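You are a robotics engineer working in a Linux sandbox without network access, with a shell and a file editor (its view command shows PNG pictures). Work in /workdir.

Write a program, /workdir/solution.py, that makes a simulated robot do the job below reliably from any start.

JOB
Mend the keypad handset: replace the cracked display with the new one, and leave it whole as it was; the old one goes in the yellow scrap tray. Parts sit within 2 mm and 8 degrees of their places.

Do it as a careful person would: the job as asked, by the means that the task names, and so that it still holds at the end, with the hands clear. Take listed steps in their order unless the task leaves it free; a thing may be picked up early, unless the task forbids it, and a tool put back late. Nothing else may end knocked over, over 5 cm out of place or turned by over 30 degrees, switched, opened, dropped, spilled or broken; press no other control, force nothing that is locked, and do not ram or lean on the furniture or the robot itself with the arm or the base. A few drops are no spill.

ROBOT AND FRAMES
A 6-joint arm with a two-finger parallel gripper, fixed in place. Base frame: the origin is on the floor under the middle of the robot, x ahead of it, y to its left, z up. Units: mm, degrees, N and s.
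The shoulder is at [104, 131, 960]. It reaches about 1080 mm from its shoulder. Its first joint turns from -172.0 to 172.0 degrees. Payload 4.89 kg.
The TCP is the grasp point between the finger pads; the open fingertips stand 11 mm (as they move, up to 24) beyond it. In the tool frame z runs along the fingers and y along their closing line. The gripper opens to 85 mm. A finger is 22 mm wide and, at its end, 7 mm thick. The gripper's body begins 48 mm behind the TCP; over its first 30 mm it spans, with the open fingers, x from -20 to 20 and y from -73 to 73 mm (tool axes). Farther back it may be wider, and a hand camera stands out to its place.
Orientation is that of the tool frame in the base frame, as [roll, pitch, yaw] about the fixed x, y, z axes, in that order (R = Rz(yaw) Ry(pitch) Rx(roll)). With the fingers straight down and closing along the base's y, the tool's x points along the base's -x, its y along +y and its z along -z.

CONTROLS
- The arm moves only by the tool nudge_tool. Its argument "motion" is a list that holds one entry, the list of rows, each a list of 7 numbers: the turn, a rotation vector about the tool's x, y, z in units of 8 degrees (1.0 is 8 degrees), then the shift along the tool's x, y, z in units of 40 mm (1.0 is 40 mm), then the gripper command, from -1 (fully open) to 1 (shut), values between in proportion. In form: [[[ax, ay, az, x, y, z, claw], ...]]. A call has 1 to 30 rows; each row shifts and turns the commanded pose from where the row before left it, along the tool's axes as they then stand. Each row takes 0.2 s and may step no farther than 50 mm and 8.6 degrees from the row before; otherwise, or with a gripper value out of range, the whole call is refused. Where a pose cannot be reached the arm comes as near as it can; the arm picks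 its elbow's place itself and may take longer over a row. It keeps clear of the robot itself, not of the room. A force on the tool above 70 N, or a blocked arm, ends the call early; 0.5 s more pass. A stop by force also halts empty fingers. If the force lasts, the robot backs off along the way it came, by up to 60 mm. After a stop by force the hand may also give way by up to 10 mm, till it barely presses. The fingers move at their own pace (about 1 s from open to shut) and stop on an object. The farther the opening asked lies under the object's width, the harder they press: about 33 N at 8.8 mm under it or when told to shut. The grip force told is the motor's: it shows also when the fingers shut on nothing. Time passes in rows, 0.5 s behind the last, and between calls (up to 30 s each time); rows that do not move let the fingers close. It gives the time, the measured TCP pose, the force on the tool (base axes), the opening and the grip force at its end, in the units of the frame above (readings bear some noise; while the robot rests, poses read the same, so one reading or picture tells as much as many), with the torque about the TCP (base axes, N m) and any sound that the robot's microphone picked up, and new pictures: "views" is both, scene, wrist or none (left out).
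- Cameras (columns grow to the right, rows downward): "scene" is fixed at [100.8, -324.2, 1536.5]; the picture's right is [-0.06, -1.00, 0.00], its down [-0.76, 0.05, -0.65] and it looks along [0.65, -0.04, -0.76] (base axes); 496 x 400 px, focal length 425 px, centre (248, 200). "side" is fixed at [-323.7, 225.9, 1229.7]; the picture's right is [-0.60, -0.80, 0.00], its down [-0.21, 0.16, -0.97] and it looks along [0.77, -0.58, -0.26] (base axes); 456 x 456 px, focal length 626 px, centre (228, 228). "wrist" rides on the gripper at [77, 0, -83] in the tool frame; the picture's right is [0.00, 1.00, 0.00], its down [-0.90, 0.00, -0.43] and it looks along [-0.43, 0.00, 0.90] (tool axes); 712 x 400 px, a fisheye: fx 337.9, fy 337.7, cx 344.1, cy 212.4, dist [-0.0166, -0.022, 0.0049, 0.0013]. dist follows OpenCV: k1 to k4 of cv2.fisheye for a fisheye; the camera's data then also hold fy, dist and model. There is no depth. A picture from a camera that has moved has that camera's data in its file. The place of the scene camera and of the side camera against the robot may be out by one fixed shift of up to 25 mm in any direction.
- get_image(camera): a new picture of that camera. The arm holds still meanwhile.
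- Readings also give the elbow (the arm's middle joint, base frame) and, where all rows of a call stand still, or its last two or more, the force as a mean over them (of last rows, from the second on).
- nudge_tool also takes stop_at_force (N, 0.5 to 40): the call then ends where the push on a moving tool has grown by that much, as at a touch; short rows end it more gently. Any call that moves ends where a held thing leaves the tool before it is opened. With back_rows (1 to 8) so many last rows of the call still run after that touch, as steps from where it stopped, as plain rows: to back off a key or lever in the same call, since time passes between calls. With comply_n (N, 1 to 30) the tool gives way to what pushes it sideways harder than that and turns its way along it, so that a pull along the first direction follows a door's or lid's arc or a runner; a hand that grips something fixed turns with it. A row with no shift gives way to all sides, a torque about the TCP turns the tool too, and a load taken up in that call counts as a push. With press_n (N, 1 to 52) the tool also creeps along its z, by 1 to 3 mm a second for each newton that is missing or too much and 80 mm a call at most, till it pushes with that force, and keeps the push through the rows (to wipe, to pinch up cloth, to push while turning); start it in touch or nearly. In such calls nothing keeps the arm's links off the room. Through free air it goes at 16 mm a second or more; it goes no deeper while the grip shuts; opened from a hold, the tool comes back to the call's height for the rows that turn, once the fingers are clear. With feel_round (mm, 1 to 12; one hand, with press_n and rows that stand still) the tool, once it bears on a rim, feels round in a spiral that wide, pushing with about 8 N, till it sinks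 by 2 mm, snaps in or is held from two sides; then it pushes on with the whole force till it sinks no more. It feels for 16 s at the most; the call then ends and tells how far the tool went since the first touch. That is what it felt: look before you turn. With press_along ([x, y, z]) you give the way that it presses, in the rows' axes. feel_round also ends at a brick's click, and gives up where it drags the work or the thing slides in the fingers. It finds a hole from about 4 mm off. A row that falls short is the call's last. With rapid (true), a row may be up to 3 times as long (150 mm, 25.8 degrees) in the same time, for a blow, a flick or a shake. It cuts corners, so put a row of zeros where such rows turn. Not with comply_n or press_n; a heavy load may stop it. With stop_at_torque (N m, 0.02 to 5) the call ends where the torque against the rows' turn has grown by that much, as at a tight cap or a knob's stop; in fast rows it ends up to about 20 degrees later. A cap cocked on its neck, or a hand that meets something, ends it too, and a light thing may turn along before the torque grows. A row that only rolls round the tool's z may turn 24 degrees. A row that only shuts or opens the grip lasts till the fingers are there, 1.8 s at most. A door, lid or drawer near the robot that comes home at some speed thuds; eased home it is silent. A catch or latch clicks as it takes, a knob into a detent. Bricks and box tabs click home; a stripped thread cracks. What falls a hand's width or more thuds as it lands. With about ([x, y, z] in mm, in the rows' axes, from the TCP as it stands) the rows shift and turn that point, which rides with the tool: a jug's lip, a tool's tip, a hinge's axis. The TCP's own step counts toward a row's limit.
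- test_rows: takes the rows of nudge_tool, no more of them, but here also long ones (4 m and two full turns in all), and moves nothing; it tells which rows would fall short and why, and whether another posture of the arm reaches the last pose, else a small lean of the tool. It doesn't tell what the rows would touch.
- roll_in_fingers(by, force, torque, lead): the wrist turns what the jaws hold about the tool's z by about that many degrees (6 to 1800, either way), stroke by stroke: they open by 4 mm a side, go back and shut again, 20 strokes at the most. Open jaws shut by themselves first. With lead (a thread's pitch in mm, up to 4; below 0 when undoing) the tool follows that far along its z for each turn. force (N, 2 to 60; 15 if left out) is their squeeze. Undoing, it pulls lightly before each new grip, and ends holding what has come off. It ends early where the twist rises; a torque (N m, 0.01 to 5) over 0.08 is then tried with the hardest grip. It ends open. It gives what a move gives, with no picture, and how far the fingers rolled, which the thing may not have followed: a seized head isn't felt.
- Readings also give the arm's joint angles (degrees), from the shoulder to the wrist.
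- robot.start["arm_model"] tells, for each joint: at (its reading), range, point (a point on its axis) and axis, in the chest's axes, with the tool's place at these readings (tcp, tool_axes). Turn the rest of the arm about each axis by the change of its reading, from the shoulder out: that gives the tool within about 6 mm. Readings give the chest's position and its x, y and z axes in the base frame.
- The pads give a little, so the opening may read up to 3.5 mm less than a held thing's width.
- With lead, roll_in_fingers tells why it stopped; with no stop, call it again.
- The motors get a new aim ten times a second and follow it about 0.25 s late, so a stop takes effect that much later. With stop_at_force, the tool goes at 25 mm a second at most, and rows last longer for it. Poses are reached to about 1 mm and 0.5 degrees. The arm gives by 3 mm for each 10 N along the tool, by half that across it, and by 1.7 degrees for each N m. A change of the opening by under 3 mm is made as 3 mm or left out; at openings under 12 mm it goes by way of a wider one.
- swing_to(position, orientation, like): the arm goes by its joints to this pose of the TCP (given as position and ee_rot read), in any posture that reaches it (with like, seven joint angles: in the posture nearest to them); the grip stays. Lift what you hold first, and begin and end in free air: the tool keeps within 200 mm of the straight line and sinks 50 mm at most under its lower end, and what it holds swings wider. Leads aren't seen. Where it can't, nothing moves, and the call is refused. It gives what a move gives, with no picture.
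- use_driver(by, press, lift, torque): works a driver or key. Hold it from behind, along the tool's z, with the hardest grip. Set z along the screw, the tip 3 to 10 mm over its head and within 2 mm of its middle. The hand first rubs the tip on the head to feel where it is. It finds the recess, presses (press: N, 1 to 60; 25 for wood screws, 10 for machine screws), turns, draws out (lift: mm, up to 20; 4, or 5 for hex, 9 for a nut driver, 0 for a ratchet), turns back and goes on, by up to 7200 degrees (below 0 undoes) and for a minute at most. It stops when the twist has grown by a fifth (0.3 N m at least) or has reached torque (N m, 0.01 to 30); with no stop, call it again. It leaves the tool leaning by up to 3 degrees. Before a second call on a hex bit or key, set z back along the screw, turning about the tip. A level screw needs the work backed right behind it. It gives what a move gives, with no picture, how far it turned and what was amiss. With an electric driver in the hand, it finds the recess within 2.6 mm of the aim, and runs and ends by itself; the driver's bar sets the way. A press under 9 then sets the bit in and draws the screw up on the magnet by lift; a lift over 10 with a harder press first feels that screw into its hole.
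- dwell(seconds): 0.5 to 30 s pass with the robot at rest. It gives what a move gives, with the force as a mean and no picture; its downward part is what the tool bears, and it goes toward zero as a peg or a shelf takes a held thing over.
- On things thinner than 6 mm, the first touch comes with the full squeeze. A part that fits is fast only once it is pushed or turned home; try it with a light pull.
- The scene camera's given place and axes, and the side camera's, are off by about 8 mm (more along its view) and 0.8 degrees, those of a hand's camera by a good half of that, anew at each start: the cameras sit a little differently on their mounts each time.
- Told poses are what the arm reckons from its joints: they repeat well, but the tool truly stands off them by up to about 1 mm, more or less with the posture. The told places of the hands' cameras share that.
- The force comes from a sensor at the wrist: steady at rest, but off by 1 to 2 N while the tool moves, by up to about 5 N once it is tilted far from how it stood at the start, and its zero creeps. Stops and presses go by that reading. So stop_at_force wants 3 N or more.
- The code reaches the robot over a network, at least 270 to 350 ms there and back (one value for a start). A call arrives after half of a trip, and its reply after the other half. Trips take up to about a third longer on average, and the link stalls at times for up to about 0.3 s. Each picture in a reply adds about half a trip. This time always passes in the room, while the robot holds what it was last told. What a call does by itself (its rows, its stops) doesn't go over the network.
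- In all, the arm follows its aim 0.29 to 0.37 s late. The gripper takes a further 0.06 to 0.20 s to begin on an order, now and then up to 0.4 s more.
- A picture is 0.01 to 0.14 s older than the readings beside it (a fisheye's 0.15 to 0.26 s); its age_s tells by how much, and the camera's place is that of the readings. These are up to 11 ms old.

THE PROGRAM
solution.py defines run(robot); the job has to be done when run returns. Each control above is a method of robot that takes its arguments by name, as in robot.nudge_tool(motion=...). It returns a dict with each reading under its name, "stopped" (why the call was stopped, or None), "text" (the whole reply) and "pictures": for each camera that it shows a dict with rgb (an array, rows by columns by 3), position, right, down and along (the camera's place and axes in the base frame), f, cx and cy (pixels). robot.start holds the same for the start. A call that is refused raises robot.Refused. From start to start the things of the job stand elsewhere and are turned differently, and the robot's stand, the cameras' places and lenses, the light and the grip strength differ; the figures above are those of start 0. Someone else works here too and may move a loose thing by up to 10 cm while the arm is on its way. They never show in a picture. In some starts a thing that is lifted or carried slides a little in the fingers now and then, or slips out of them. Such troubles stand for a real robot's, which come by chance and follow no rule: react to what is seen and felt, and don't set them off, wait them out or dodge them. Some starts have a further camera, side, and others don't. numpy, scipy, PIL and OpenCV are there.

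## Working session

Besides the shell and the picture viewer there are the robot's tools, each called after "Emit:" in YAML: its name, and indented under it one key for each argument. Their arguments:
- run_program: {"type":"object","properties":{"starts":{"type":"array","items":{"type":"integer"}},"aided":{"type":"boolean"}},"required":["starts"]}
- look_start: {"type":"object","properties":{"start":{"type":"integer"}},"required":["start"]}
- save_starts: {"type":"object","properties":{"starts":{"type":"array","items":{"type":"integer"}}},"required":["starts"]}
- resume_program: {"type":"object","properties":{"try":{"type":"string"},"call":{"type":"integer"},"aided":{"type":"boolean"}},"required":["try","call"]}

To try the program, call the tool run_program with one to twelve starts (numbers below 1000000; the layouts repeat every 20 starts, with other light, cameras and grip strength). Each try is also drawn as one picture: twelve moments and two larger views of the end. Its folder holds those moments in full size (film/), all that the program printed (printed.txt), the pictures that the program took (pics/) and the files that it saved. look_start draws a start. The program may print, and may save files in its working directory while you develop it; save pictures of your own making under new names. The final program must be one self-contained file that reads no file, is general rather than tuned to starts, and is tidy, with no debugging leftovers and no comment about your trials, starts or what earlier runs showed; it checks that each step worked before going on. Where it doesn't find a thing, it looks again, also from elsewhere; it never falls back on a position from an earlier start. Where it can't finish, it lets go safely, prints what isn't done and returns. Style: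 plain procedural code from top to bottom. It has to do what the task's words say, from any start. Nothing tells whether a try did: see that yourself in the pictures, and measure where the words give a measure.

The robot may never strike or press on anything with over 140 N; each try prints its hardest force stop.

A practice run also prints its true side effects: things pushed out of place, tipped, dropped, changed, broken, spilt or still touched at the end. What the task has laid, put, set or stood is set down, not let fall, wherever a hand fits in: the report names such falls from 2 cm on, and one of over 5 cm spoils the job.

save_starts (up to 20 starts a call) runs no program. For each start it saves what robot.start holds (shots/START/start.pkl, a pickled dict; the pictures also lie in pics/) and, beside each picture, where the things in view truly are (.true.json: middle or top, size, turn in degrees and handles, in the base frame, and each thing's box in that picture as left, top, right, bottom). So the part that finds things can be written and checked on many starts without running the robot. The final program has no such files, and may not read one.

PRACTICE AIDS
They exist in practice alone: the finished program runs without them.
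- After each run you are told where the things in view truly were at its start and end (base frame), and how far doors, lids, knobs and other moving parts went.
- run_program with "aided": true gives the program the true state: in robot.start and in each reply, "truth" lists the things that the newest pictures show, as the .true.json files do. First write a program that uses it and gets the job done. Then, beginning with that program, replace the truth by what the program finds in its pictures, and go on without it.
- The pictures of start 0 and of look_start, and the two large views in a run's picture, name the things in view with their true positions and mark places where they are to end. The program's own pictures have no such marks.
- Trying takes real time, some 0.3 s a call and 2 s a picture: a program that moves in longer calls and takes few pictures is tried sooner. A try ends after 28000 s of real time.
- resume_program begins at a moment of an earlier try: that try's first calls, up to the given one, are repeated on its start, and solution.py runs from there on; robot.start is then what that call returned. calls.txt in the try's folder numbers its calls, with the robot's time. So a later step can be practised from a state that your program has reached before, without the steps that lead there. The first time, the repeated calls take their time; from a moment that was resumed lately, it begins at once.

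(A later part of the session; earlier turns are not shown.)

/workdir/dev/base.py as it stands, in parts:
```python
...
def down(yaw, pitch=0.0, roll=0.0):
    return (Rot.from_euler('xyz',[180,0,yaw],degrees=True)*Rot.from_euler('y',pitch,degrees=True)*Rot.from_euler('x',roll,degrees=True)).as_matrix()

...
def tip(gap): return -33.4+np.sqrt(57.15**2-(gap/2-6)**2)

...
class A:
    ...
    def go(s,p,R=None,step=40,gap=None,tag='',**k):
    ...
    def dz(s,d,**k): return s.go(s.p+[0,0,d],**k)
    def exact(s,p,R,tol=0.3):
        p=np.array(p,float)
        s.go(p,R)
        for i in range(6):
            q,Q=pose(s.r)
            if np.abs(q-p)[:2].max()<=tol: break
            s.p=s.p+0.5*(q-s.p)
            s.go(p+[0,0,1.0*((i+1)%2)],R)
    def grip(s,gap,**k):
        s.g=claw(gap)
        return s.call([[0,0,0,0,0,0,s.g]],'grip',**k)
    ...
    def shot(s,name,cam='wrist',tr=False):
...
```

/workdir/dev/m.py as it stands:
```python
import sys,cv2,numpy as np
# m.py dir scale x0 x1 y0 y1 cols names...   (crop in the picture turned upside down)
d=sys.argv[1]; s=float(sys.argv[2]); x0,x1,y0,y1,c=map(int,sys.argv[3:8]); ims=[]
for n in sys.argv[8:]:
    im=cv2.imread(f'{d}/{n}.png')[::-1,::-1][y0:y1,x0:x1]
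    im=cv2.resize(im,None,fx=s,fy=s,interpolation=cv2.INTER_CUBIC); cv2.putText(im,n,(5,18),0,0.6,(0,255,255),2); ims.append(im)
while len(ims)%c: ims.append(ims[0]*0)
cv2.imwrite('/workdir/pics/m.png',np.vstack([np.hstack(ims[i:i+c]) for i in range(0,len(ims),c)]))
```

Emit:
resume_program:
  try: "007_start0"
  call: 93
  aided: true

```text
start 0: the program ran to its end; ended at 382 s after 171 calls; force stops 0; side effects: none; picture: runs/008_start0/film.png
truly, at the start (base frame, mm): rubber keypad middle [635.0, -444.0, 769.0], turned 180.0 degrees; new display middle [525.0, -418.0, 752.0], turned -177.0 degrees; white display bezel middle [635.0, -496.0, 768.0], turned 180.0 degrees; clear display window middle [635.0, -496.0, 771.0], turned 180.0 degrees; red front cover middle [635.0, -473.0, 769.0], turned 180.0 degrees; cracked display middle [635.0, -496.0, 767.0], turned 180.0 degrees; scrap top [790.0, -398.0, 747.0], turned 180.0 degrees
truly, at the end (base frame, mm): rubber keypad middle [635.0, -445.0, 769.0], turned -180.0 degrees; new display middle [521.0, -418.0, 752.0], turned -177.0 degrees; white display bezel middle [526.0, -535.0, 753.0], turned 180.0 degrees; clear display window middle [526.0, -535.0, 756.0], turned 180.0 degrees; red front cover middle [771.0, -525.0, 747.0], turned -180.0 degrees; cracked display middle [790.0, -397.0, 749.0], turned -180.0 degrees; scrap top [790.0, -398.0, 747.0], turned 180.0 degrees; clamped keypad handset middle [635.0, -473.0, 755.0], turned -180.0 degrees; green parts mat middle [635.0, -463.0, 745.0], turned -180.0 degrees; yellow scrap tray middle [790.0, -398.0, 752.0], turned 180.0 degrees; keypad handset leaflet middle [606.0, -755.0, 873.0], turned -172.0 degrees
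0) at [ 5.000e-01 -1.100e+00  7.884e+02] F [-0.1, 0.5, 0.4] T [-0.07, -0.01, 0.01] [-179.8, 0.2, 89.7] True []
off (0, 0.5, 0) at [-2.000e-01  1.200e+00  7.885e+02] F [-0.2, 0.4, 0.4] T [-0.07, -0.04, 0.02] [-179.8, -0.3, 90.2] True []
off (0, 1, 0) at [2.000e-01 1.000e+00 7.885e+02] F [-0.2, -0.5, 0.3] T [0.02, -0.02, 0.03] [179.8, 0.2, 90.2] True []
off (0, 1.5, 0) at [3.000e-01 8.000e-01 7.888e+02] F [0.6, 0.5, 0.6] T [-0.1, 0.11, 0.01] [179.8, 0.2, 89.7] True []
off (0, 0, 1) at [-5.000e-01  1.000e+00  7.884e+02] F [0.0, 0.0, 0.8] T [-0.01, -0.03, -0.01] [-179.9, -0.2, 91.2] True []
off (0, 0, 2) at [-1.000e+00 -1.000e-01  7.885e+02] F [0.2, 0.3, 0.7] T [-0.09, 0.01, 0.01] [-179.9, -0.2, 91.7] True []
off (0, 0, -1) at [ 3.000e-01 -4.000e-01  7.885e+02] F [0.0, 0.3, 0.3] T [-0.05, 0.01, 0.01] [-179.9, 0.3, 89.1] True []
off (0, 0, -2) at [2.000e-01 8.000e-01 7.883e+02] F [0.1, 0.4, 0.6] T [-0.07, 0.01, 0.04] [-180.0, -0.2, 88.0] True []
off (0, 0, 0) at [0.000e+00 1.000e-01 7.884e+02] F [0.3, 0.1, 0.5] T [0.0, 0.05, 0.0] [-180.0, -0.1, 90.2] True []
      rubber keypad [635.0, -445.0, 769.0] -180.0 0 [765.0, 774.0]
      new display [521.0, -418.0, 752.0] -177.0 0 [750.0, 754.0]
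      white display bezel [526.0, -535.0, 753.0] 180.0 0 [750.0, 756.0]
      clear display window [526.0, -535.0, 756.0] 180.0 0 [755.0, 757.0]
      red front cover [771.0, -525.0, 747.0] -180.0 0 [743.0, 752.0]
      cracked display [790.0, -397.0, 749.0] -180.0 0 [747.0, 751.0]
#167  t 374.9 p [635.1, -496.2, 792.7] rot [-179.9, 0.4, 89.7] F [0.3, 0.6, -0.6] T [-0.1, 0.05, 0.0] gap 25.2 0.0 
#168  t 377.9 p [634.8, -496.1, 788.5] rot [-179.9, 0.3, 89.7] F [0.5, 0.7, 0.5] T [-0.13, 0.07, 0.01] gap 25.2 0.1 ['stopped in row 10: the force on the tool changed by as much as was asked; the commanded po']
#169 grip t 379.5 p [634.8, -496.1, 788.5] rot [-179.9, 0.4, 89.7] F [0.5, 0.6, -0.2] T [-0.1, 0.08, 0.01] gap 41.9 0.1 ['mean force: [0.33, 0.71, -0.04]']
#170  t 381.3 p [634.8, -496.3, 804.8] rot [179.5, -0.1, 90.2] F [-0.1, 0.2, -0.7] T [-0.05, 0.0, 0.0] gap 41.9 0.0 
      rubber keypad [635.0, -445.0, 769.0] -180.0 0 [765.0, 774.0]
      new display [521.0, -418.0, 752.0] -177.0 0 [750.0, 754.0]
      white display bezel [526.0, -535.0, 753.0] 180.0 0 [750.0, 756.0]
      clear display window [526.0, -535.0, 756.0] 180.0 0 [755.0, 757.0]
      red front cover [771.0, -525.0, 747.0] -180.0 0 [743.0, 752.0]
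      cracked display [790.0, -397.0, 749.0] -180.0 0 [747.0, 751.0]
```

```bash
cd /workdir; tail -1 runs/008*/calls.txt; cat runs/008*/printed.txt | cut -c1-200 | grep -v -E "rubber|crack|red front|bezel|window" 
```

```text
264 381.6 s get_image
#1  t 138.9 p [524.8, -417.5, 800.3] rot [179.6, 0.3, 92.9] F [-0.3, 0.0, 0.0] T [0.01, -0.04, 0.01] gap 43.9 0.0 
#2  t 140.1 p [525.1, -417.8, 782.1] rot [179.8, 0.1, 92.9] F [0.3, 0.4, 0.4] T [-0.07, 0.07, 0.01] gap 43.9 0.0 
#4  t 142.7 p [525.3, -417.8, 773.6] rot [179.9, 0.1, 92.9] F [0.0, 0.4, -0.1] T [-0.1, 0.02, 0.0] gap 43.9 0.0 
#5 grip t 144.7 p [524.6, -417.7, 776.5] rot [179.9, 0.1, 92.9] F [-0.5, 0.2, 1.4] T [-0.05, 0.02, 0.0] gap 25.2 0.7 ['mean force: [-0.63, 1.28, 2.96]', 'stopped in row 1: the held thing left the tool
#7  t 146.9 p [524.5, -417.6, 781.1] rot [179.8, 0.1, 92.9] F [-0.4, 0.0, -0.3] T [-0.01, -0.05, -0.01] gap 25.2 0.1 
#8  t 148.7 p [525.3, -418.3, 814.3] rot [179.8, 0.1, 92.9] F [0.2, 0.2, -0.2] T [-0.04, 0.04, -0.01] gap 25.2 0.0 
      new display [521.0, -418.0, 752.0] -177.0 0 [750.0, 754.0]
#10  t 151.4 p [635.2, -496.5, 814.1] rot [-179.7, -0.2, 90.2] F [0.0, 0.4, -0.2] T [-0.11, 0.0, 0.0] gap 25.2 0.0 
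#11  t 153.0 p [634.9, -496.6, 792.5] rot [-179.8, -0.1, 90.2] F [-0.2, 0.5, 0.5] T [-0.09, -0.02, 0.02] gap 25.2 0.0 
      new display [521.0, -418.0, 752.0] -177.0 0 [750.0, 754.0]
off (0, 0, 0) at [ 0.000e+00 -4.000e-01  7.883e+02] F [0.0, 0.3, 0.2] T [-0.06, 0.0, 0.01] [-179.8, -0.1, 90.2] True []
off (-1.5, 0, 0) at [ -1.5   0.  788.5] F [0.1, 0.3, 0.3] T [-0.05, 0.02, 0.04] [-179.8, -0.1, 89.7] True []
off (-1, 0, 0) at [-6.000e-01 -3.000e-01  7.885e+02] F [0.0, 0.6, 0.7] T [-0.11, 0.0, 0.01] [179.9, 0.4, 90.2] True []
off (-0.5, 0, 0) at [-2.000e-01  3.000e-01  7.884e+02] F [0.0, -0.1, 0.8] T [-0.03, 0.0, 0.02] [179.9, -0.1, 89.7] True []
off (0.5, 0, 0) at [ 6.000e-01 -2.000e-01  7.882e+02] F [0.0, 0.3, 1.2] T [-0.1, 0.04, 0.02] [179.9, -0.1, 90.2] True []
off (1, 0, 0) at [5.000e-01 8.000e-01 7.885e+02] F [-0.1, 0.0, 0.5] T [-0.03, 0.01, 0.02] [179.9, -0.1, 90.2] True []
off (1.5, 0, 0) at [ 1.600e+00 -1.000e-01  7.883e+02] F [0.0, 0.3, 1.0] T [-0.09, 0.02, 0.01] [179.9, -0.1, 89.7] True []
off (0, -1.5, 0) at [-7.000e-01 -2.100e+00  7.884e+02] F [-0.2, 0.3, 0.8] T [-0.05, -0.01, 0.03] [-179.7, 0.3, 90.1] True []
off (0, -1, 0) at [-4.000e-01 -1.000e+00  7.885e+02] F [-0.1, 0.3, 0.8] T [-0.09, 0.01, 0.0] [179.8, -0.2, 90.1] True []
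off (0, -0.5, 0) at [ 5.000e-01 -1.100e+00  7.884e+02] F [-0.1, 0.5, 0.4] T [-0.07, -0.01, 0.01] [-179.8, 0.2, 89.7] True []
off (0, 0.5, 0) at [-2.000e-01  1.200e+00  7.885e+02] F [-0.2, 0.4, 0.4] T [-0.07, -0.04, 0.02] [-179.8, -0.3, 90.2] True []
off (0, 1, 0) at [2.000e-01 1.000e+00 7.885e+02] F [-0.2, -0.5, 0.3] T [0.02, -0.02, 0.03] [179.8, 0.2, 90.2] True []
off (0, 1.5, 0) at [3.000e-01 8.000e-01 7.888e+02] F [0.6, 0.5, 0.6] T [-0.1, 0.11, 0.01] [179.8, 0.2, 89.7] True []
off (0, 0, 1) at [-5.000e-01  1.000e+00  7.884e+02] F [0.0, 0.0, 0.8] T [-0.01, -0.03, -0.01] [-179.9, -0.2, 91.2] True []
off (0, 0, 2) at [-1.000e+00 -1.000e-01  7.885e+02] F [0.2, 0.3, 0.7] T [-0.09, 0.01, 0.01] [-179.9, -0.2, 91.7] True []
off (0, 0, -1) at [ 3.000e-01 -4.000e-01  7.885e+02] F [0.0, 0.3, 0.3] T [-0.05, 0.01, 0.01] [-179.9, 0.3, 89.1] True []
off (0, 0, -2) at [2.000e-01 8.000e-01 7.883e+02] F [0.1, 0.4, 0.6] T [-0.07, 0.01, 0.04] [-180.0, -0.2, 88.0] True []
off (0, 0, 0) at [0.000e+00 1.000e-01 7.884e+02] F [0.3, 0.1, 0.5] T [0.0, 0.05, 0.0] [-180.0, -0.1, 90.2] True []
      new display [521.0, -418.0, 752.0] -177.0 0 [750.0, 754.0]
#167  t 374.9 p [635.1, -496.2, 792.7] rot [-179.9, 0.4, 89.7] F [0.3, 0.6, -0.6] T [-0.1, 0.05, 0.0] gap 25.2 0.0 
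#168  t 377.9 p [634.8, -496.1, 788.5] rot [-179.9, 0.3, 89.7] F [0.5, 0.7, 0.5] T [-0.13, 0.07, 0.01] gap 25.2 0.1 ['stopped in row 10: the force on the tool changed by as much as was asked; the comm
#169 grip t 379.5 p [634.8, -496.1, 788.5] rot [-179.9, 0.4, 89.7] F [0.5, 0.6, -0.2] T [-0.1, 0.08, 0.01] gap 41.9 0.1 ['mean force: [0.33, 0.71, -0.04]']
#170  t 381.3 p [634.8, -496.3, 804.8] rot [179.5, -0.1, 90.2] F [-0.1, 0.2, -0.7] T [-0.05, 0.0, 0.0] gap 41.9 0.0 
      new display [521.0, -418.0, 752.0] -177.0 0 [750.0, 754.0]
```

```bash
cd /workdir; grep "#5 grip" runs/008*/printed.txt; cp runs/007_start0/{e0,e1,e3}.png runs/008_start0/; python3 dev/m.py runs/008_start0 3 230 510 0 220 2 n0 n1 n2 e0 e1 e3
```

```text
#5 grip t 144.7 p [524.6, -417.7, 776.5] rot [179.9, 0.1, 92.9] F [-0.5, 0.2, 1.4] T [-0.05, 0.02, 0.0] gap 25.2 0.7 ['mean force: [-0.63, 1.28, 2.96]', 'stopped in row 1: the held thing left the tool; the commanded pose is now the measured one']
```

View /workdir/pics/m.png

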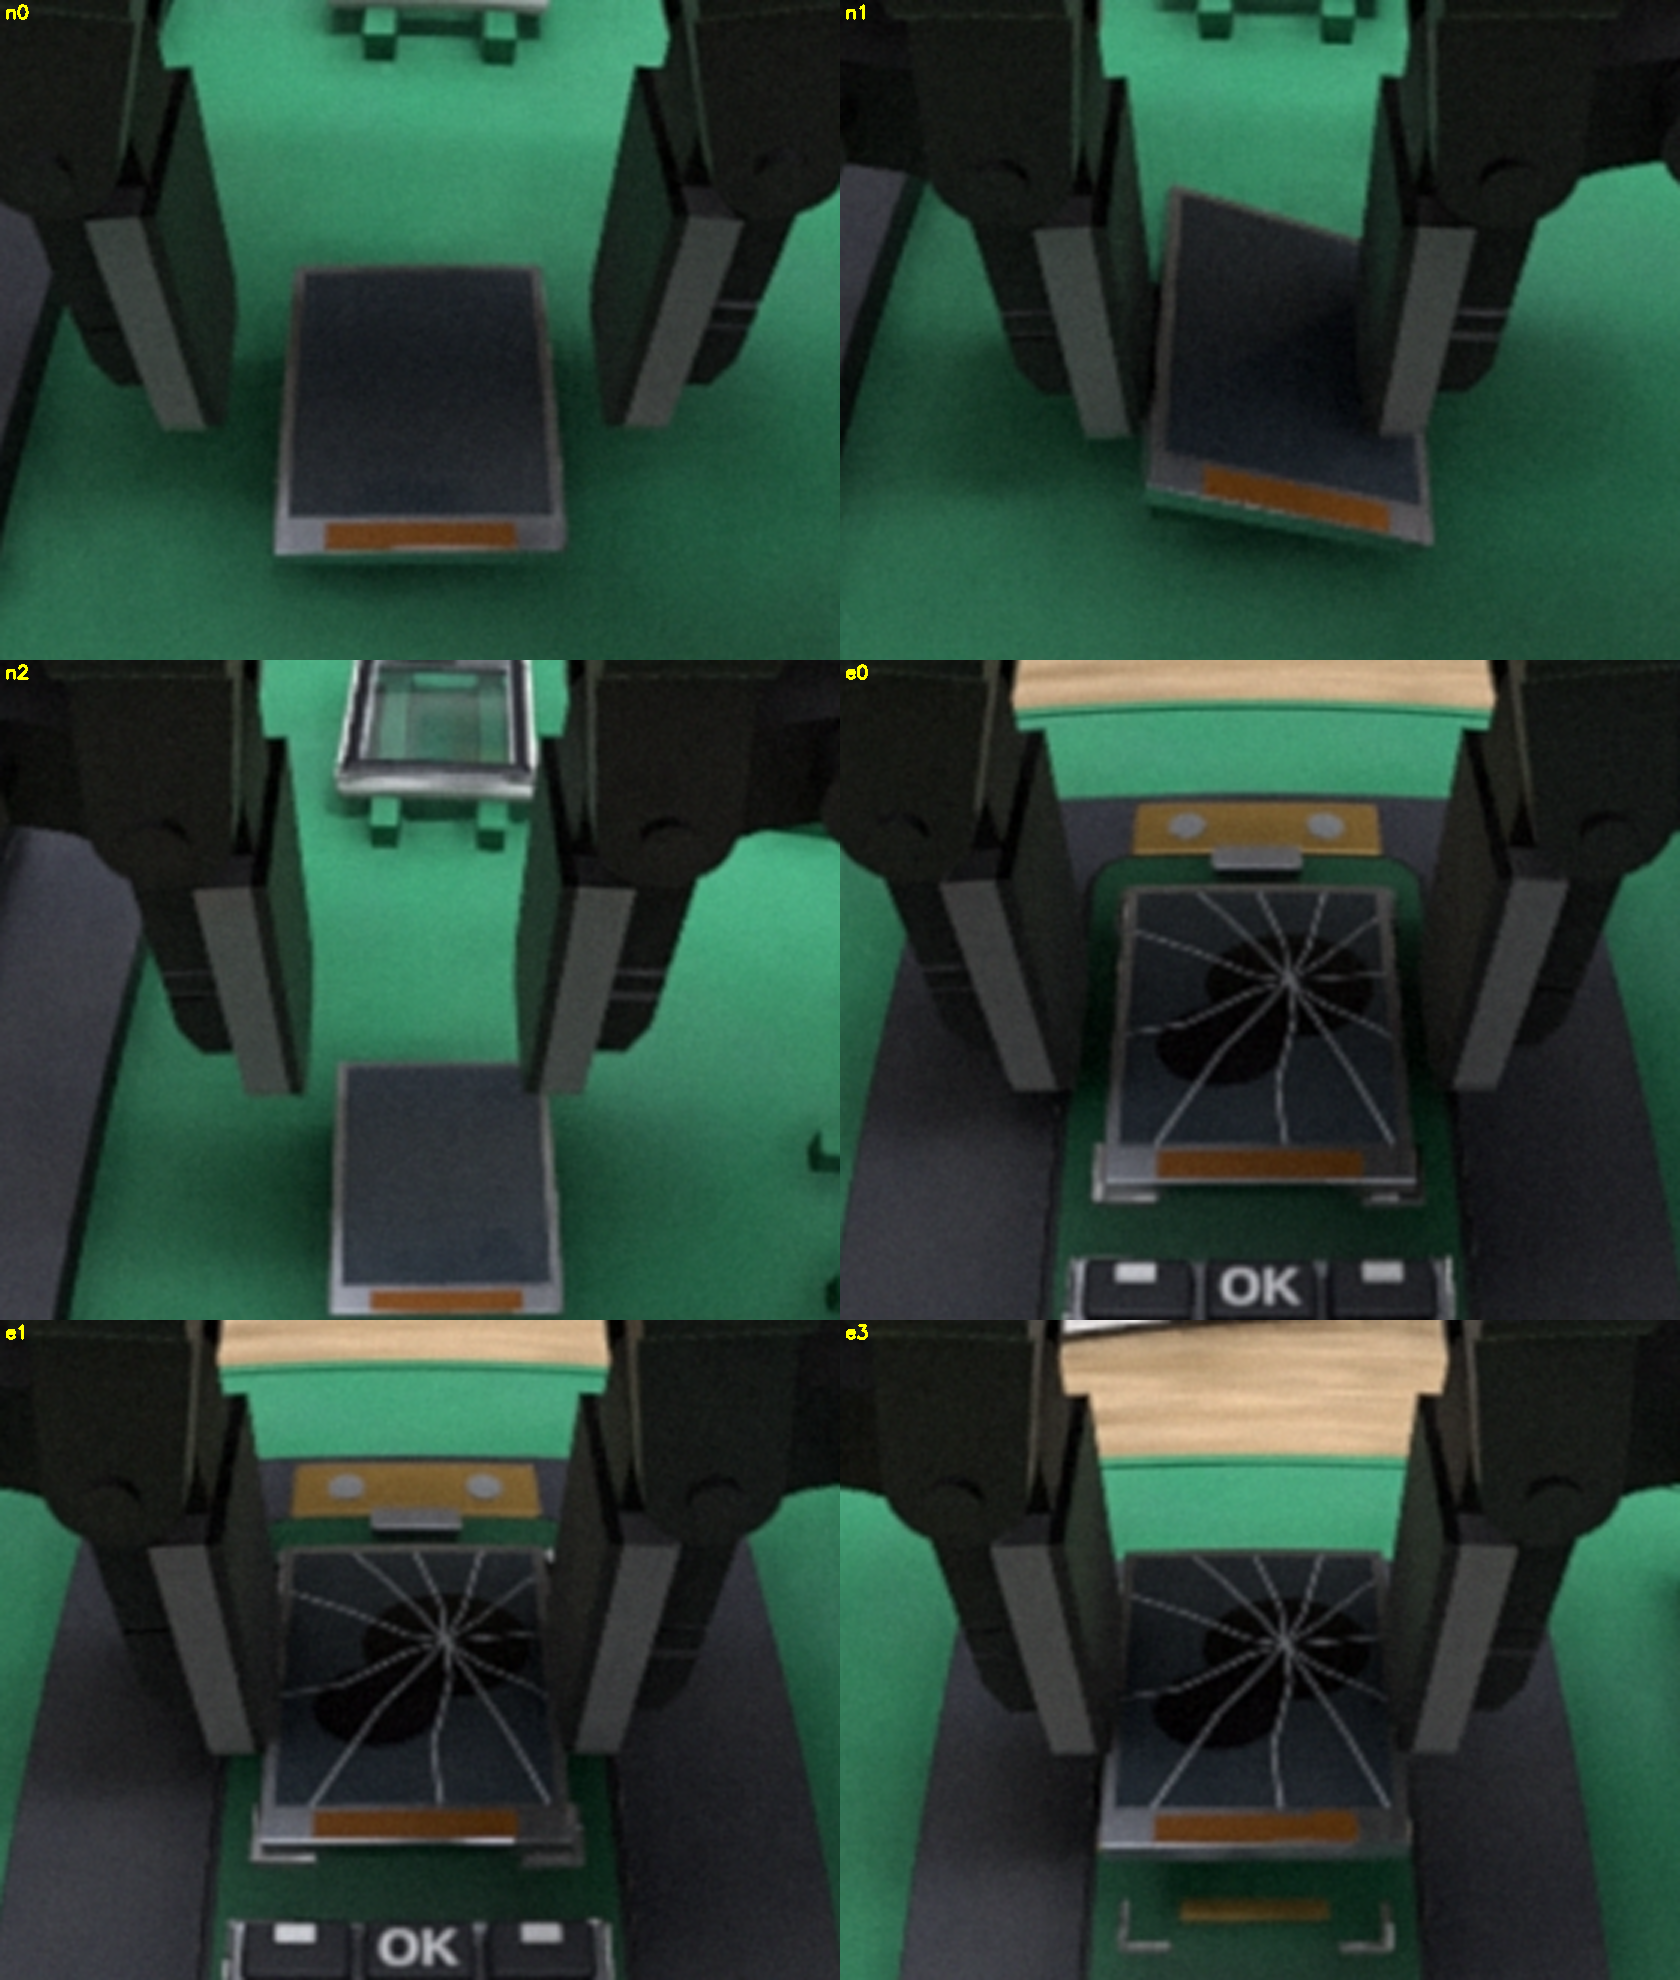

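```bash
cd /workdir; cat > dev/e8.py <<'EOF'
def where(a,name):
    r=a.robot.get_image(camera='wrist'); a.n+=1
    for t in r['truth']:
        if t['name']==name: return t
def run(robot):
    a=A(robot); D=down(90); a.quiet=True
    a.go([525,-418,800],down(93),gap=42)
    k=0
    for tz,steps in [(750,[30]),(750,[37,30]),(750,[25]),(750.5,[30]),(750.5,[28]),(751,[30]),(751.5,[30]),(749.5,[25]),(749,[25]),(750,[25]),(750.5,[25]),(750,[28])]:
        t=where(a,'new display'); c=t['centre']; R=down(t['yaw']+270)
        a.go([c[0],c[1],785],R,gap=42)
        a.exact([c[0],c[1],781],R)
        a.go([c[0],c[1],tz+tip(34)],step=2,stop_at_force=5)
        z0=a.r['position'][2]
        for g in steps: a.grip(g)
        r=a.r
        a.dz(5,step=2); a.dz(15,step=10)
        a.shot('g%d'%k); k+=1
        t2=where(a,'new display')
        print(tz,steps,'tip',round(z0-tip(34),1),'after',r['position'],r['finger_gap'],r['grasp_force'],r['contact_force'],'lifted',a.r['position'],a.r['finger_gap'],a.r['grasp_force'],t2['centre'],t2['yaw'],t2['tilt'])
        a.go([525,-418,779],down(93),step=5)
        a.go([525,-418,770],step=1,stop_at_force=4)
        print('    touch',a.r['position'],a.r['stopped'] is not None)
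        a.grip(42); a.dz(15)
EOF
cat dev/base.py dev/e8.py > solution.py
```

```text
(no output)
```

Emit:
resume_program:
  try: "007_start0"
  call: 93
  aided: true

```text
start 0: the program ran to its end; ended at 385 s after 182 calls; force stops 0; side effects: none; picture: runs/009_start0/film.png
truly, at the start (base frame, mm): rubber keypad middle [635.0, -444.0, 769.0], turned 180.0 degrees; new display middle [525.0, -418.0, 752.0], turned -177.0 degrees; white display bezel middle [635.0, -496.0, 768.0], turned 180.0 degrees; clear display window middle [635.0, -496.0, 771.0], turned 180.0 degrees; red front cover middle [635.0, -473.0, 769.0], turned 180.0 degrees; cracked display middle [635.0, -496.0, 767.0], turned 180.0 degrees; scrap top [790.0, -398.0, 747.0], turned 180.0 degrees
truly, at the end (base frame, mm): rubber keypad middle [635.0, -444.0, 769.0], turned 180.0 degrees; new display middle [525.0, -418.0, 752.0], turned -177.0 degrees; white display bezel middle [526.0, -535.0, 753.0], turned 180.0 degrees; clear display window middle [526.0, -535.0, 756.0], turned 180.0 degrees; red front cover middle [771.0, -525.0, 747.0], turned -180.0 degrees; cracked display middle [790.0, -397.0, 749.0], turned -180.0 degrees; scrap top [790.0, -398.0, 747.0], turned 180.0 degrees; green parts mat middle [635.0, -463.0, 745.0], turned -180.0 degrees; clamped keypad handset middle [635.0, -473.0, 755.0], turned 180.0 degrees; yellow scrap tray middle [790.0, -398.0, 752.0], turned 180.0 degrees; keypad handset leaflet middle [606.0, -755.0, 873.0], turned -172.0 degrees
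750 [30] tip 749.9 after [525.3, -418.1, 772.8] 34.0 11.6 [-0.3, 0.4, 0.5] lifted [525.0, -417.9, 793.2] 34.0 11.8 [525.0, -418.0, 773.0] -177.0 3
    touch [525.2, -418.0, 772.2] True
750 [37, 30] tip 750.4 after [526.1, -418.0, 773.3] 34.0 12.8 [0.4, 0.4, 0.3] lifted [526.3, -418.0, 792.6] 34.0 12.3 [526.0, -418.0, 771.0] -177.0 0
    touch [524.9, -418.1, 773.0] True
750 [25] tip 750.0 after [525.0, -418.1, 772.9] 34.0 31.8 [-0.3, 0.5, 0.4] lifted [524.8, -418.0, 792.7] 34.0 31.8 [525.0, -417.0, 772.0] -177.0 2
    touch [525.0, -417.8, 772.7] True
750.5 [30] tip 750.4 after [525.0, -417.1, 773.2] 34.0 11.7 [-0.2, 0.4, 0.1] lifted [525.1, -416.7, 792.6] 34.0 11.2 [525.0, -417.0, 772.0] -177.0 1
    touch [525.2, -418.1, 772.4] True
750.5 [28] tip 750.6 after [524.9, -418.1, 773.4] 34.0 19.2 [-0.3, 0.3, 0.1] lifted [524.9, -417.9, 793.5] 34.0 19.4 [525.0, -418.0, 772.0] -177.0 1
    touch [524.7, -417.9, 773.0] True
751 [30] tip 751.0 after [524.7, -417.7, 773.7] 34.0 10.2 [-0.2, 0.2, 0.5] lifted [524.5, -417.6, 794.2] 34.0 11.0 [525.0, -418.0, 773.0] -177.0 1
    touch [524.7, -418.1, 772.9] True
751.5 [30] tip 750.9 after [524.9, -417.8, 773.6] 34.0 12.5 [0.0, 0.1, 0.1] lifted [524.8, -417.6, 793.8] 34.0 12.3 [525.0, -418.0, 773.0] -177.0 1
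    touch [524.8, -417.9, 772.7] True
749.5 [25] tip 749.3 after [524.7, -418.0, 772.2] 34.0 32.2 [0.0, 0.0, 0.1] lifted [524.5, -417.8, 792.5] 34.0 32.3 [525.0, -418.0, 772.0] -177.0 1
    touch [524.6, -417.9, 772.3] True
749 [25] tip 748.7 after [524.5, -418.8, 771.6] 34.0 27.0 [0.4, 0.4, -0.3] lifted [524.5, -418.7, 791.9] 34.0 26.3 [525.0, -418.0, 772.0] -177.0 1
    touch [524.7, -418.5, 771.7] True
750 [25] tip 749.3 after [525.5, -418.1, 772.1] 34.0 32.1 [0.8, 0.3, -0.1] lifted [525.1, -418.0, 792.6] 34.0 32.1 [526.0, -417.0, 773.0] -177.0 3
    touch [525.2, -417.9, 772.1] True
750.5 [25] tip 750.1 after [526.2, -416.8, 772.9] 34.0 26.7 [0.2, 0.0, -0.2] lifted [526.2, -416.6, 793.1] 34.0 27.0 [527.0, -417.0, 773.0] -177.0 2
    touch [525.3, -417.8, 772.4] True
750 [28] tip 750.0 after [524.8, -418.7, 772.9] 34.0 19.1 [0.1, 0.3, -0.1] lifted [524.7, -418.4, 793.1] 34.0 19.3 [525.0, -418.0, 772.0] -177.0 1
    touch [524.4, -418.4, 772.8] True
```

```bash
cd /workdir; cat > dev/e7.py <<'EOF'
np.set_printoptions(suppress=True)
def probe(a,c,R,offs,z0,z1,f=4):
    for o in offs:
        p=np.array([c[0]+o[0],c[1]+o[1],z0])
        Rr=Rot.from_euler('z',o[2],degrees=True).as_matrix()@R
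        a.exact(p,Rr,0.25)
        q=np.array(a.r['position'])
        a.go([p[0],p[1],z1],Rr,step=0.7,stop_at_force=f)
        r=a.r
        print('off',o,'from',np.round(q-[c[0],c[1],0],1)[:2],'at',np.round(np.array(r['position'])-[c[0],c[1],0],1),'F',r['contact_force'],'T',r['wrist_torque'],r['ee_rot'][2],r['finger_gap'],r['stopped'] is not None, [l for l in r['text'].split('\n') if 'heard' in l])
        a.go([a.p[0],a.p[1],z0],Rr,step=3)
def run(robot):
    a=A(robot); D=down(90); a.quiet=True
    a.go([525,-418,800],down(93),gap=42)
    a.exact([525,-418,782],down(93))
    a.go([525,-418,750.7+tip(34)],step=2,stop_at_force=5)
    a.grip(29); print(a.r['position'],a.r['finger_gap'])
    a.dz(5,step=2); a.go([525,-418,815],step=10)
    a.go([635,-496,815],D,step=25)
    a.go([635,-496,793],D,step=10)
    a.shot('n3',tr=True)
    probe(a,[635,-496],D,[(0,0,0)]+[(x,0,0) for x in (-1.5,-1,-0.5,0.5,1,1.5)]+[(0,y,0) for y in (-1.5,-1,-0.5,0.5,1,1.5)]+[(0,0,1),(0,0,2),(0,0,-1),(0,0,-2),(0,0,0)],793,785)
    a.shot('n4',tr=True)
    a.quiet=False
    a.exact([635,-496,793],D,0.2)
    a.go([635,-496,785],D,step=0.7,stop_at_force=4)
    a.grip(42)
    a.go([635,-496,805],D,step=5)
    a.shot('n5',tr=True)
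EOF
cat dev/base.py dev/e7.py > solution.py
```

```text
(no output)
```

Emit:
resume_program:
  try: "007_start0"
  call: 93
  aided: true

```text
start 0: the program ran to its end; ended at 324 s after 119 calls; force stops 0; side effects: none; picture: runs/010_start0/film.png
truly, at the start (base frame, mm): rubber keypad middle [635.0, -444.0, 769.0], turned 180.0 degrees; new display middle [525.0, -418.0, 752.0], turned -177.0 degrees; white display bezel middle [635.0, -496.0, 768.0], turned 180.0 degrees; clear display window middle [635.0, -496.0, 771.0], turned 180.0 degrees; red front cover middle [635.0, -473.0, 769.0], turned 180.0 degrees; cracked display middle [635.0, -496.0, 767.0], turned 180.0 degrees; scrap top [790.0, -398.0, 747.0], turned 180.0 degrees
truly, at the end (base frame, mm): rubber keypad middle [635.0, -445.0, 769.0], turned 180.0 degrees; new display middle [635.0, -496.0, 767.0], turned -180.0 degrees; white display bezel middle [526.0, -535.0, 753.0], turned 180.0 degrees; clear display window middle [526.0, -535.0, 756.0], turned 180.0 degrees; red front cover middle [771.0, -525.0, 747.0], turned -180.0 degrees; cracked display middle [790.0, -397.0, 749.0], turned -180.0 degrees; scrap top [790.0, -398.0, 747.0], turned 180.0 degrees; clamped keypad handset middle [635.0, -473.0, 755.0], turned 180.0 degrees; green parts mat middle [635.0, -463.0, 745.0], turned -180.0 degrees; yellow scrap tray middle [790.0, -398.0, 752.0], turned 180.0 degrees; keypad handset leaflet middle [606.0, -755.0, 873.0], turned -172.0 degrees
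]
off (0, 0, -1) from [-0.1  0. ] at [ -0.3  -0.2 787.9] F [-0.1, 0.1, -0.1] T [-0.04, 0.01, 0.0] 89.1 34.0 True []
off (0, 0, -2) from [-0.2 -0.2] at [ -0.2  -0.3 788.3] F [0.4, -0.1, 0.5] T [-0.01, 0.06, 0.03] 88.1 34.0 True []
off (0, 0, 0) from [-0.2 -0.2] at [  0.   -0.5 788. ] F [-0.2, 0.5, 0.6] T [-0.06, 0.06, 0.01] 90.1 34.0 True []
      rubber keypad [635.0, -445.0, 769.0] 180.0 0 [765.0, 774.0]
      new display [636.0, -496.0, 773.0] -180.0 1 [770.0, 775.0]
      white display bezel [526.0, -535.0, 753.0] 180.0 0 [750.0, 756.0]
      clear display window [526.0, -535.0, 756.0] 180.0 0 [755.0, 757.0]
      red front cover [771.0, -525.0, 747.0] -180.0 0 [743.0, 752.0]
      cracked display [790.0, -397.0, 749.0] -180.0 0 [747.0, 751.0]
#109  t 309.4 p [635.3, -495.6, 792.8] rot [179.8, -0.1, 90.1] F [0.2, 0.5, -0.6] T [-0.08, 0.05, 0.0] gap 34.0 14.5 
#110  t 310.6 p [635.4, -495.4, 793.7] rot [179.8, -0.1, 90.1] F [-0.2, 0.3, -0.5] T [-0.05, -0.02, -0.01] gap 34.0 14.7 
#111  t 311.8 p [635.3, -496.5, 792.5] rot [179.8, -0.1, 90.1] F [-0.5, 0.7, -0.6] T [-0.11, -0.07, 0.01] gap 34.0 15.0 
#112  t 313.0 p [635.5, -495.5, 794.6] rot [179.8, -0.1, 90.1] F [0.1, 0.5, -0.7] T [-0.08, 0.02, -0.01] gap 34.0 14.8 
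#113  t 314.2 p [634.1, -495.4, 792.8] rot [179.8, -0.1, 90.1] F [-0.1, 0.2, -0.4] T [-0.05, -0.01, 0.0] gap 34.0 14.9 
#114  t 315.4 p [635.1, -496.7, 793.9] rot [179.8, -0.1, 90.1] F [0.1, 0.3, -0.3] T [-0.06, 0.03, 0.01] gap 34.0 14.2 
#115  t 316.6 p [635.2, -495.7, 792.8] rot [179.8, -0.1, 90.1] F [0.0, 0.3, -0.2] T [-0.04, 0.02, 0.0] gap 34.0 14.4 
#116  t 319.9 p [635.2, -495.9, 788.0] rot [179.8, -0.1, 90.1] F [0.3, 0.4, 0.1] T [-0.07, 0.05, 0.03] gap 34.0 14.2 ['stopped in row 12: the force on the tool changed by as much as was asked; the commanded po']
#117 grip t 321.3 p [635.3, -495.9, 788.0] rot [-179.7, -0.1, 90.1] F [0.1, 0.4, 0.0] T [-0.04, 0.03, 0.01] gap 42.5 0.0 ['mean force: [0.11, 0.21, -0.04]']
#118  t 323.1 p [635.2, -496.0, 804.7] rot [-179.7, -0.1, 90.1] F [-0.1, 0.3, -0.5] T [-0.05, -0.02, -0.01] gap 42.5 0.1 
      rubber keypad [635.0, -445.0, 769.0] 180.0 0 [765.0, 774.0]
      new display [635.0, -496.0, 767.0] -180.0 0 [765.0, 769.0]
      white display bezel [526.0, -535.0, 753.0] 180.0 0 [750.0, 756.0]
      clear display window [526.0, -535.0, 756.0] 180.0 0 [755.0, 757.0]
      red front cover [771.0, -525.0, 747.0] -180.0 0 [743.0, 752.0]
      cracked display [790.0, -397.0, 749.0] -180.0 0 [747.0, 751.0]
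```

```bash
cd /workdir; tail -1 runs/010*/calls.txt; cat runs/010*/printed.txt | cut -c1-160 | grep -v -E "rubber|crack|red front|bezel|window" | head -14
```

```text
212 323.4 s get_image
[525.0, -418.0, 773.6] 34.0
      new display [636.0, -496.0, 774.0] 180.0 1 [771.0, 776.0]
off (0, 0, 0) from [0.1 0.1] at [  0.1  -0.3 787.9] F [0.1, 0.2, 0.8] T [-0.07, 0.02, 0.04] 89.9 34.0 True []
off (-1.5, 0, 0) from [-1.7  0.2] at [ -0.7   0.  788. ] F [0.9, 0.2, -0.1] T [-0.05, -0.05, 0.03] 89.9 34.0 True []
off (-1, 0, 0) from [-0.8 -0.6] at [ -0.5  -0.4 787.9] F [0.4, 0.1, 0.6] T [-0.04, 0.01, 0.02] 90.3 34.0 True []
off (-0.5, 0, 0) from [-0.5 -0.2] at [ -0.1  -0.5 787.8] F [-0.3, 0.4, 0.7] T [-0.08, -0.06, 0.04] 89.9 34.0 True []
off (0.5, 0, 0) from [0.8 0.2] at [  0.3   0.1 787.7] F [-0.1, 0.3, 0.7] T [-0.05, 0.02, 0.03] 89.9 34.0 True []
off (1, 0, 0) from [1.1 0.1] at [  0.3  -0.1 788.1] F [-0.4, 0.2, 0.8] T [-0.06, 0.01, 0.03] 89.9 34.0 True []
off (1.5, 0, 0) from [ 1.3 -0.2] at [  1.6  -0.2 788.6] F [0.1, 0.2, 0.9] T [-0.03, 0.05, 0.03] 90.4 34.0 True []
off (0, -1.5, 0) from [-0.6 -2. ] at [ -0.7  -2.2 789. ] F [-0.2, 0.2, 0.6] T [-0.05, -0.03, 0.02] 89.8 34.0 True []
off (0, -1, 0) from [-0.1 -0.4] at [ -0.1  -0.3 787.8] F [0.0, 0.3, 0.6] T [-0.06, 0.0, 0.01] 89.8 34.0 True []
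off (0, -0.5, 0) from [ 0.1 -0.7] at [  0.   -0.6 787.8] F [-0.1, 0.8, 0.0] T [-0.03, -0.02, 0.0] 90.3 34.0 True []
off (0, 0.5, 0) from [-0.2  0.3] at [ -0.3   0.2 787.7] F [0.2, 0.4, 0.9] T [-0.1, 0.01, 0.02] 89.8 34.0 True []
off (0, 1, 0) from [0.1 1. ] at [ -0.1   0.3 788.3] F [0.0, -0.3, 0.6] T [-0.04, -0.01, 0.02] 90.2 34.0 True []
```

```bash
cd /workdir; grep "^off" runs/010*/printed.txt | cut -c1-130 | tail -7
cat > dev/e9.py <<'EOF'
np.set_printoptions(suppress=True)
def probe(a,c,R,offs,z0,z1,f=4):
    for o in offs:
        p=np.array([c[0]+o[0],c[1]+o[1],z0])
        Rr=Rot.from_euler('z',o[2],degrees=True).as_matrix()@R
        a.exact(p,Rr,0.35)
        q=np.array(a.r['position'])
        a.go([p[0],p[1],z1],Rr,step=1,stop_at_force=f)
        r=a.r
        print('off',o,'from',np.round(q-[c[0],c[1],0],1)[:2],'at',np.round(np.array(r['position'])-[c[0],c[1],0],1),'F',r['contact_force'],r['ee_rot'][2],r['finger_gap'],r['stopped'] is not None, [l for l in r['text'].split('\n') if 'heard' in l])
        a.go([a.p[0],a.p[1],z0],Rr,step=3)
def run(robot):
    a=A(robot); D=down(90); a.quiet=True
    a.go([635,-496,820],D,gap=49)
    a.go([525.5,-535,820],D)
    a.exact([525.5,-535,782],D)
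    a.go([525.5,-535,750.9+tip(41)],step=2,stop_at_force=5)
    a.grip(36); print(a.r['position'],a.r['finger_gap'],a.r['grasp_force'])
    a.dz(5,step=2); a.go([525,-535,815],step=10)
    a.go([635,-496,815],D,step=15)
    a.go([635,-496,796],D,step=10)
    a.shot('n3',tr=True)
    probe(a,[635,-496],D,[(0,0,0)]+[(x,0,0) for x in (-2,-1.2,1.2,2)]+[(0,y,0) for y in (-2,-1.2,1.2,2)]+[(0,0,2),(0,0,-3),(0,0,0)],796,783)
    a.shot('n4',tr=True)
    a.exact([635,-496,796],D,0.3)
    a.go([635,-496,783],D,step=0.7,stop_at_force=4); print(a.r['position'])
    a.grip(49)
    a.go([635,-496,815],D,step=5)
    a.shot('n5',tr=True)
    a.go([770.5,-525,815],D,gap=57)
    a.exact([770.5,-525,780],D)
    a.go([770.5,-525,744.5+tip(48)],step=2,stop_at_force=5)
    a.grip(39); print(a.r['position'],a.r['finger_gap'],a.r['grasp_force'])
    a.dz(5,step=2); a.go([770.5,-525,815],step=10)
    a.go([635,-473,815],D,step=15)
    a.go([635,-473,800],D,step=10)
    a.shot('c3',tr=True)
    probe(a,[635,-473],D,[(x,0,0) for x in (-2,-1.2,1.2,2)]+[(0,y,0) for y in (-2,-1.2,1.2,2)]+[(0,0,1),(0,0,-2),(0,0,0)],800,783)
    a.shot('c4',tr=True)
EOF
cat dev/base.py dev/e9.py > solution.py
```

```text
off (0, 1, 0) from [0.1 1. ] at [ -0.1   0.3 788.3] F [0.0, -0.3, 0.6] T [-0.04, -0.01, 0.02] 90.2 34.0 True []
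off (0, 1.5, 0) from [-0.2  2.2] at [ -0.1   2.1 789.3] F [0.0, 0.2, 0.5] T [-0.02, 0.01, 0.0] 90.2 34.0 True []
off (0, 0, 1) from [-0.1 -0.2] at [  0.1  -0.1 787.6] F [0.0, -0.2, 0.1] T [-0.01, 0.0, 0.01] 90.8 34.0 True []
off (0, 0, 2) from [ 0.1 -0.2] at [  0.   -0.1 788.1] F [-0.1, -0.1, 0.7] T [0.0, -0.07, -0.03] 91.7 34.0 True []
off (0, 0, -1) from [-0.1  0. ] at [ -0.3  -0.2 787.9] F [-0.1, 0.1, -0.1] T [-0.04, 0.01, 0.0] 89.1 34.0 True []
off (0, 0, -2) from [-0.2 -0.2] at [ -0.2  -0.3 788.3] F [0.4, -0.1, 0.5] T [-0.01, 0.06, 0.03] 88.1 34.0 True []
off (0, 0, 0) from [-0.2 -0.2] at [  0.   -0.5 788. ] F [-0.2, 0.5, 0.6] T [-0.06, 0.06, 0.01] 90.1 34.0 True []
```

Emit:
resume_program:
  try: "010_start0"
  call: 212
  aided: true

```text
start 0: the program ran to its end; ended at 588 s after 168 calls; force stops 0; side effects: kp cover is still touched; picture: runs/011_start0/film.png
truly, at the start (base frame, mm): rubber keypad middle [635.0, -444.0, 769.0], turned 180.0 degrees; new display middle [525.0, -418.0, 752.0], turned -177.0 degrees; white display bezel middle [635.0, -496.0, 768.0], turned 180.0 degrees; clear display window middle [635.0, -496.0, 771.0], turned 180.0 degrees; red front cover middle [635.0, -473.0, 769.0], turned 180.0 degrees; cracked display middle [635.0, -496.0, 767.0], turned 180.0 degrees; scrap top [790.0, -398.0, 747.0], turned 180.0 degrees
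truly, at the end (base frame, mm): rubber keypad middle [636.0, -445.0, 769.0], turned -180.0 degrees; new display middle [636.0, -496.0, 767.0], turned -180.0 degrees; white display bezel middle [636.0, -497.0, 768.0], turned 180.0 degrees; clear display window middle [636.0, -497.0, 771.0], turned -180.0 degrees; red front cover middle [636.0, -472.0, 782.0], turned -180.0 degrees; cracked display middle [790.0, -397.0, 749.0], turned -180.0 degrees; scrap top [790.0, -398.0, 747.0], turned 180.0 degrees; clamped keypad handset middle [636.0, -473.0, 755.0], turned -180.0 degrees; green parts mat middle [635.0, -463.0, 745.0], turned -180.0 degrees; yellow scrap tray middle [790.0, -398.0, 752.0], turned 180.0 degrees; keypad handset leaflet middle [606.0, -755.0, 873.0], turned -172.0 degrees
ow [635.0, -497.0, 778.0] -180.0 1 [777.0, 780.0]
      red front cover [771.0, -525.0, 747.0] -180.0 0 [743.0, 752.0]
      cracked display [790.0, -397.0, 749.0] -180.0 0 [747.0, 751.0]
[635.3, -495.6, 788.5]
      rubber keypad [635.0, -445.0, 769.0] -180.0 0 [765.0, 774.0]
      new display [635.0, -496.0, 767.0] -180.0 0 [765.0, 769.0]
      white display bezel [636.0, -496.0, 768.0] -180.0 0 [765.0, 771.0]
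      clear display window [636.0, -496.0, 771.0] -180.0 0 [770.0, 772.0]
      red front cover [771.0, -525.0, 747.0] -180.0 0 [743.0, 752.0]
      cracked display [790.0, -397.0, 749.0] -180.0 0 [747.0, 751.0]
[770.6, -525.1, 765.7] 48.1 27.2
      rubber keypad [635.0, -445.0, 769.0] -180.0 0 [765.0, 774.0]
      new display [635.0, -496.0, 767.0] -180.0 0 [765.0, 769.0]
      white display bezel [636.0, -496.0, 768.0] -180.0 0 [765.0, 771.0]
      clear display window [636.0, -496.0, 771.0] -180.0 0 [770.0, 772.0]
      red front cover [634.0, -473.0, 782.0] -180.0 0 [777.0, 786.0]
      cracked display [790.0, -397.0, 749.0] -180.0 0 [747.0, 751.0]
off (-2, 0, 0) from [-1.8 -0.2] at [ -2.1  -0.4 793.5] F [0.3, 0.5, 0.7] 90.1 48.1 True []
off (-1.2, 0, 0) from [-1.5 -0.1] at [ -1.4   0.1 792.9] F [0.2, 0.1, -0.2] 90.1 48.1 True []
off (1.2, 0, 0) from [ 0.4 -0.3] at [  0.1  -0.5 788.8] F [-1.1, 0.4, 0.0] 90.1 48.1 True []
off (2, 0, 0) from [ 1.9 -0.3] at [  1.3  -0.4 788.9] F [-0.5, 0.0, -0.2] 89.6 48.1 True []
off (0, -2, 0) from [ 0.2 -1.8] at [  0.9  -1.2 788.8] F [-0.1, 1.0, -0.6] 90.1 48.1 True []
off (0, -1.2, 0) from [-0.2 -1.5] at [  0.3  -1.1 788.8] F [0.1, 0.6, -0.4] 90.1 48.1 True []
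off (0, 1.2, 0) from [0.3 1.5] at [ -0.1   1.2 789.6] F [-0.2, 0.5, 0.1] 90.1 48.1 True []
off (0, 2, 0) from [0.2 2.2] at [ -0.1   2.2 789.4] F [0.0, 0.3, -0.6] 90.0 48.1 True []
off (0, 0, 1) from [0.2 0.1] at [  0.3  -0.4 788.9] F [0.3, 0.5, 0.6] 91.0 48.1 True []
off (0, 0, -2) from [0.4 0.5] at [  0.2   0.  792.6] F [0.1, 0.3, -0.1] 87.9 48.1 True []
off (0, 0, 0) from [ 0.  -0.2] at [  0.4  -0.2 789.2] F [0.8, -0.6, 0.5] 90.0 48.1 True []
      rubber keypad [636.0, -445.0, 769.0] -180.0 0 [765.0, 774.0]
      new display [636.0, -496.0, 767.0] -180.0 0 [765.0, 769.0]
      white display bezel [636.0, -497.0, 768.0] 180.0 0 [765.0, 771.0]
      clear display window [636.0, -497.0, 771.0] -180.0 0 [770.0, 772.0]
      red front cover [636.0, -472.0, 782.0] -180.0 1 [777.0, 787.0]
      cracked display [790.0, -397.0, 749.0] -180.0 0 [747.0, 751.0]
```

```bash
cd /workdir; tail -1 runs/011*/calls.txt; cat runs/011*/printed.txt | cut -c1-160 | grep -v -E "crack" 
```

```text
380 588.0 s get_image
[525.3, -534.7, 773.5] 41.6 15.6
      rubber keypad [635.0, -445.0, 769.0] 180.0 0 [765.0, 774.0]
      new display [635.0, -496.0, 767.0] -180.0 0 [765.0, 769.0]
      white display bezel [635.0, -496.0, 776.0] 180.0 0 [773.0, 779.0]
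      clear display window [635.0, -496.0, 779.0] 180.0 0 [778.0, 780.0]
      red front cover [771.0, -525.0, 747.0] -180.0 0 [743.0, 752.0]
off (0, 0, 0) from [0.3 0.1] at [  0.4   0.3 790.1] F [0.9, 0.3, 0.0] 89.6 41.6 True []
off (-2, 0, 0) from [-1.7 -1. ] at [ -1.5  -1.  790.8] F [0.2, 0.2, -0.1] 90.1 41.2 True []
off (-1.2, 0, 0) from [-1.5 -0.3] at [ -1.6  -0.6 790.4] F [0.1, 0.3, 0.3] 90.1 41.2 True []
off (1.2, 0, 0) from [1.5 0.3] at [  1.4   0.5 789.9] F [0.3, 0.0, 0.1] 90.1 41.2 True []
off (2, 0, 0) from [2.5 0.1] at [  2.3   0.6 791.7] F [0.0, 0.4, 0.1] 90.1 41.2 True []
off (0, -2, 0) from [ 0.3 -1.9] at [  0.2  -2.1 792.1] F [0.4, 0.6, -0.1] 89.6 41.2 True []
off (0, -1.2, 0) from [ 0.3 -1.1] at [  0.2  -0.9 790.6] F [0.2, 0.4, 0.2] 90.1 41.2 True []
off (0, 1.2, 0) from [0.5 1.5] at [  0.3   1.7 790.5] F [0.1, 0.5, 0.7] 90.1 41.2 True []
off (0, 2, 0) from [0.4 1.4] at [  0.2   1.9 790.1] F [0.1, 0.9, -0.2] 90.1 41.2 True []
off (0, 0, 2) from [ 0.  -0.1] at [ -0.3   0.1 789.8] F [0.1, 0.5, 0.5] 91.7 41.2 True []
off (0, 0, -3) from [-0.2 -0.1] at [ -0.2  -0.2 790.2] F [0.3, 0.2, 0.0] 87.4 41.2 True []
off (0, 0, 0) from [-0.3 -0.3] at [ -0.4  -0.6 790.3] F [0.1, 0.5, -0.3] 89.6 41.2 True []
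      rubber keypad [635.0, -445.0, 769.0] -180.0 0 [765.0, 774.0]
      new display [635.0, -496.0, 767.0] -180.0 0 [765.0, 769.0]
      white display bezel [635.0, -497.0, 775.0] -180.0 1 [772.0, 778.0]
      clear display window [635.0, -497.0, 778.0] -180.0 1 [777.0, 780.0]
      red front cover [771.0, -525.0, 747.0] -180.0 0 [743.0, 752.0]
[635.3, -495.6, 788.5]
      rubber keypad [635.0, -445.0, 769.0] -180.0 0 [765.0, 774.0]
      new display [635.0, -496.0, 767.0] -180.0 0 [765.0, 769.0]
      white display bezel [636.0, -496.0, 768.0] -180.0 0 [765.0, 771.0]
      clear display window [636.0, -496.0, 771.0] -180.0 0 [770.0, 772.0]
      red front cover [771.0, -525.0, 747.0] -180.0 0 [743.0, 752.0]
[770.6, -525.1, 765.7] 48.1 27.2
      rubber keypad [635.0, -445.0, 769.0] -180.0 0 [765.0, 774.0]
      new display [635.0, -496.0, 767.0] -180.0 0 [765.0, 769.0]
      white display bezel [636.0, -496.0, 768.0] -180.0 0 [765.0, 771.0]
      clear display window [636.0, -496.0, 771.0] -180.0 0 [770.0, 772.0]
      red front cover [634.0, -473.0, 782.0] -180.0 0 [777.0, 786.0]
off (-2, 0, 0) from [-1.8 -0.2] at [ -2.1  -0.4 793.5] F [0.3, 0.5, 0.7] 90.1 48.1 True []
off (-1.2, 0, 0) from [-1.5 -0.1] at [ -1.4   0.1 792.9] F [0.2, 0.1, -0.2] 90.1 48.1 True []
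off (1.2, 0, 0) from [ 0.4 -0.3] at [  0.1  -0.5 788.8] F [-1.1, 0.4, 0.0] 90.1 48.1 True []
off (2, 0, 0) from [ 1.9 -0.3] at [  1.3  -0.4 788.9] F [-0.5, 0.0, -0.2] 89.6 48.1 True []
off (0, -2, 0) from [ 0.2 -1.8] at [  0.9  -1.2 788.8] F [-0.1, 1.0, -0.6] 90.1 48.1 True []
off (0, -1.2, 0) from [-0.2 -1.5] at [  0.3  -1.1 788.8] F [0.1, 0.6, -0.4] 90.1 48.1 True []
off (0, 1.2, 0) from [0.3 1.5] at [ -0.1   1.2 789.6] F [-0.2, 0.5, 0.1] 90.1 48.1 True []
off (0, 2, 0) from [0.2 2.2] at [ -0.1   2.2 789.4] F [0.0, 0.3, -0.6] 90.0 48.1 True []
off (0, 0, 1) from [0.2 0.1] at [  0.3  -0.4 788.9] F [0.3, 0.5, 0.6] 91.0 48.1 True []
off (0, 0, -2) from [0.4 0.5] at [  0.2   0.  792.6] F [0.1, 0.3, -0.1] 87.9 48.1 True []
off (0, 0, 0) from [ 0.  -0.2] at [  0.4  -0.2 789.2] F [0.8, -0.6, 0.5] 90.0 48.1 True []
      rubber keypad [636.0, -445.0, 769.0] -180.0 0 [765.0, 774.0]
      new display [636.0, -496.0, 767.0] -180.0 0 [765.0, 769.0]
      white display bezel [636.0, -497.0, 768.0] 180.0 0 [765.0, 771.0]
      clear display window [636.0, -497.0, 771.0] -180.0 0 [770.0, 772.0]
      red front cover [636.0, -472.0, 782.0] -180.0 1 [777.0, 787.0]
```

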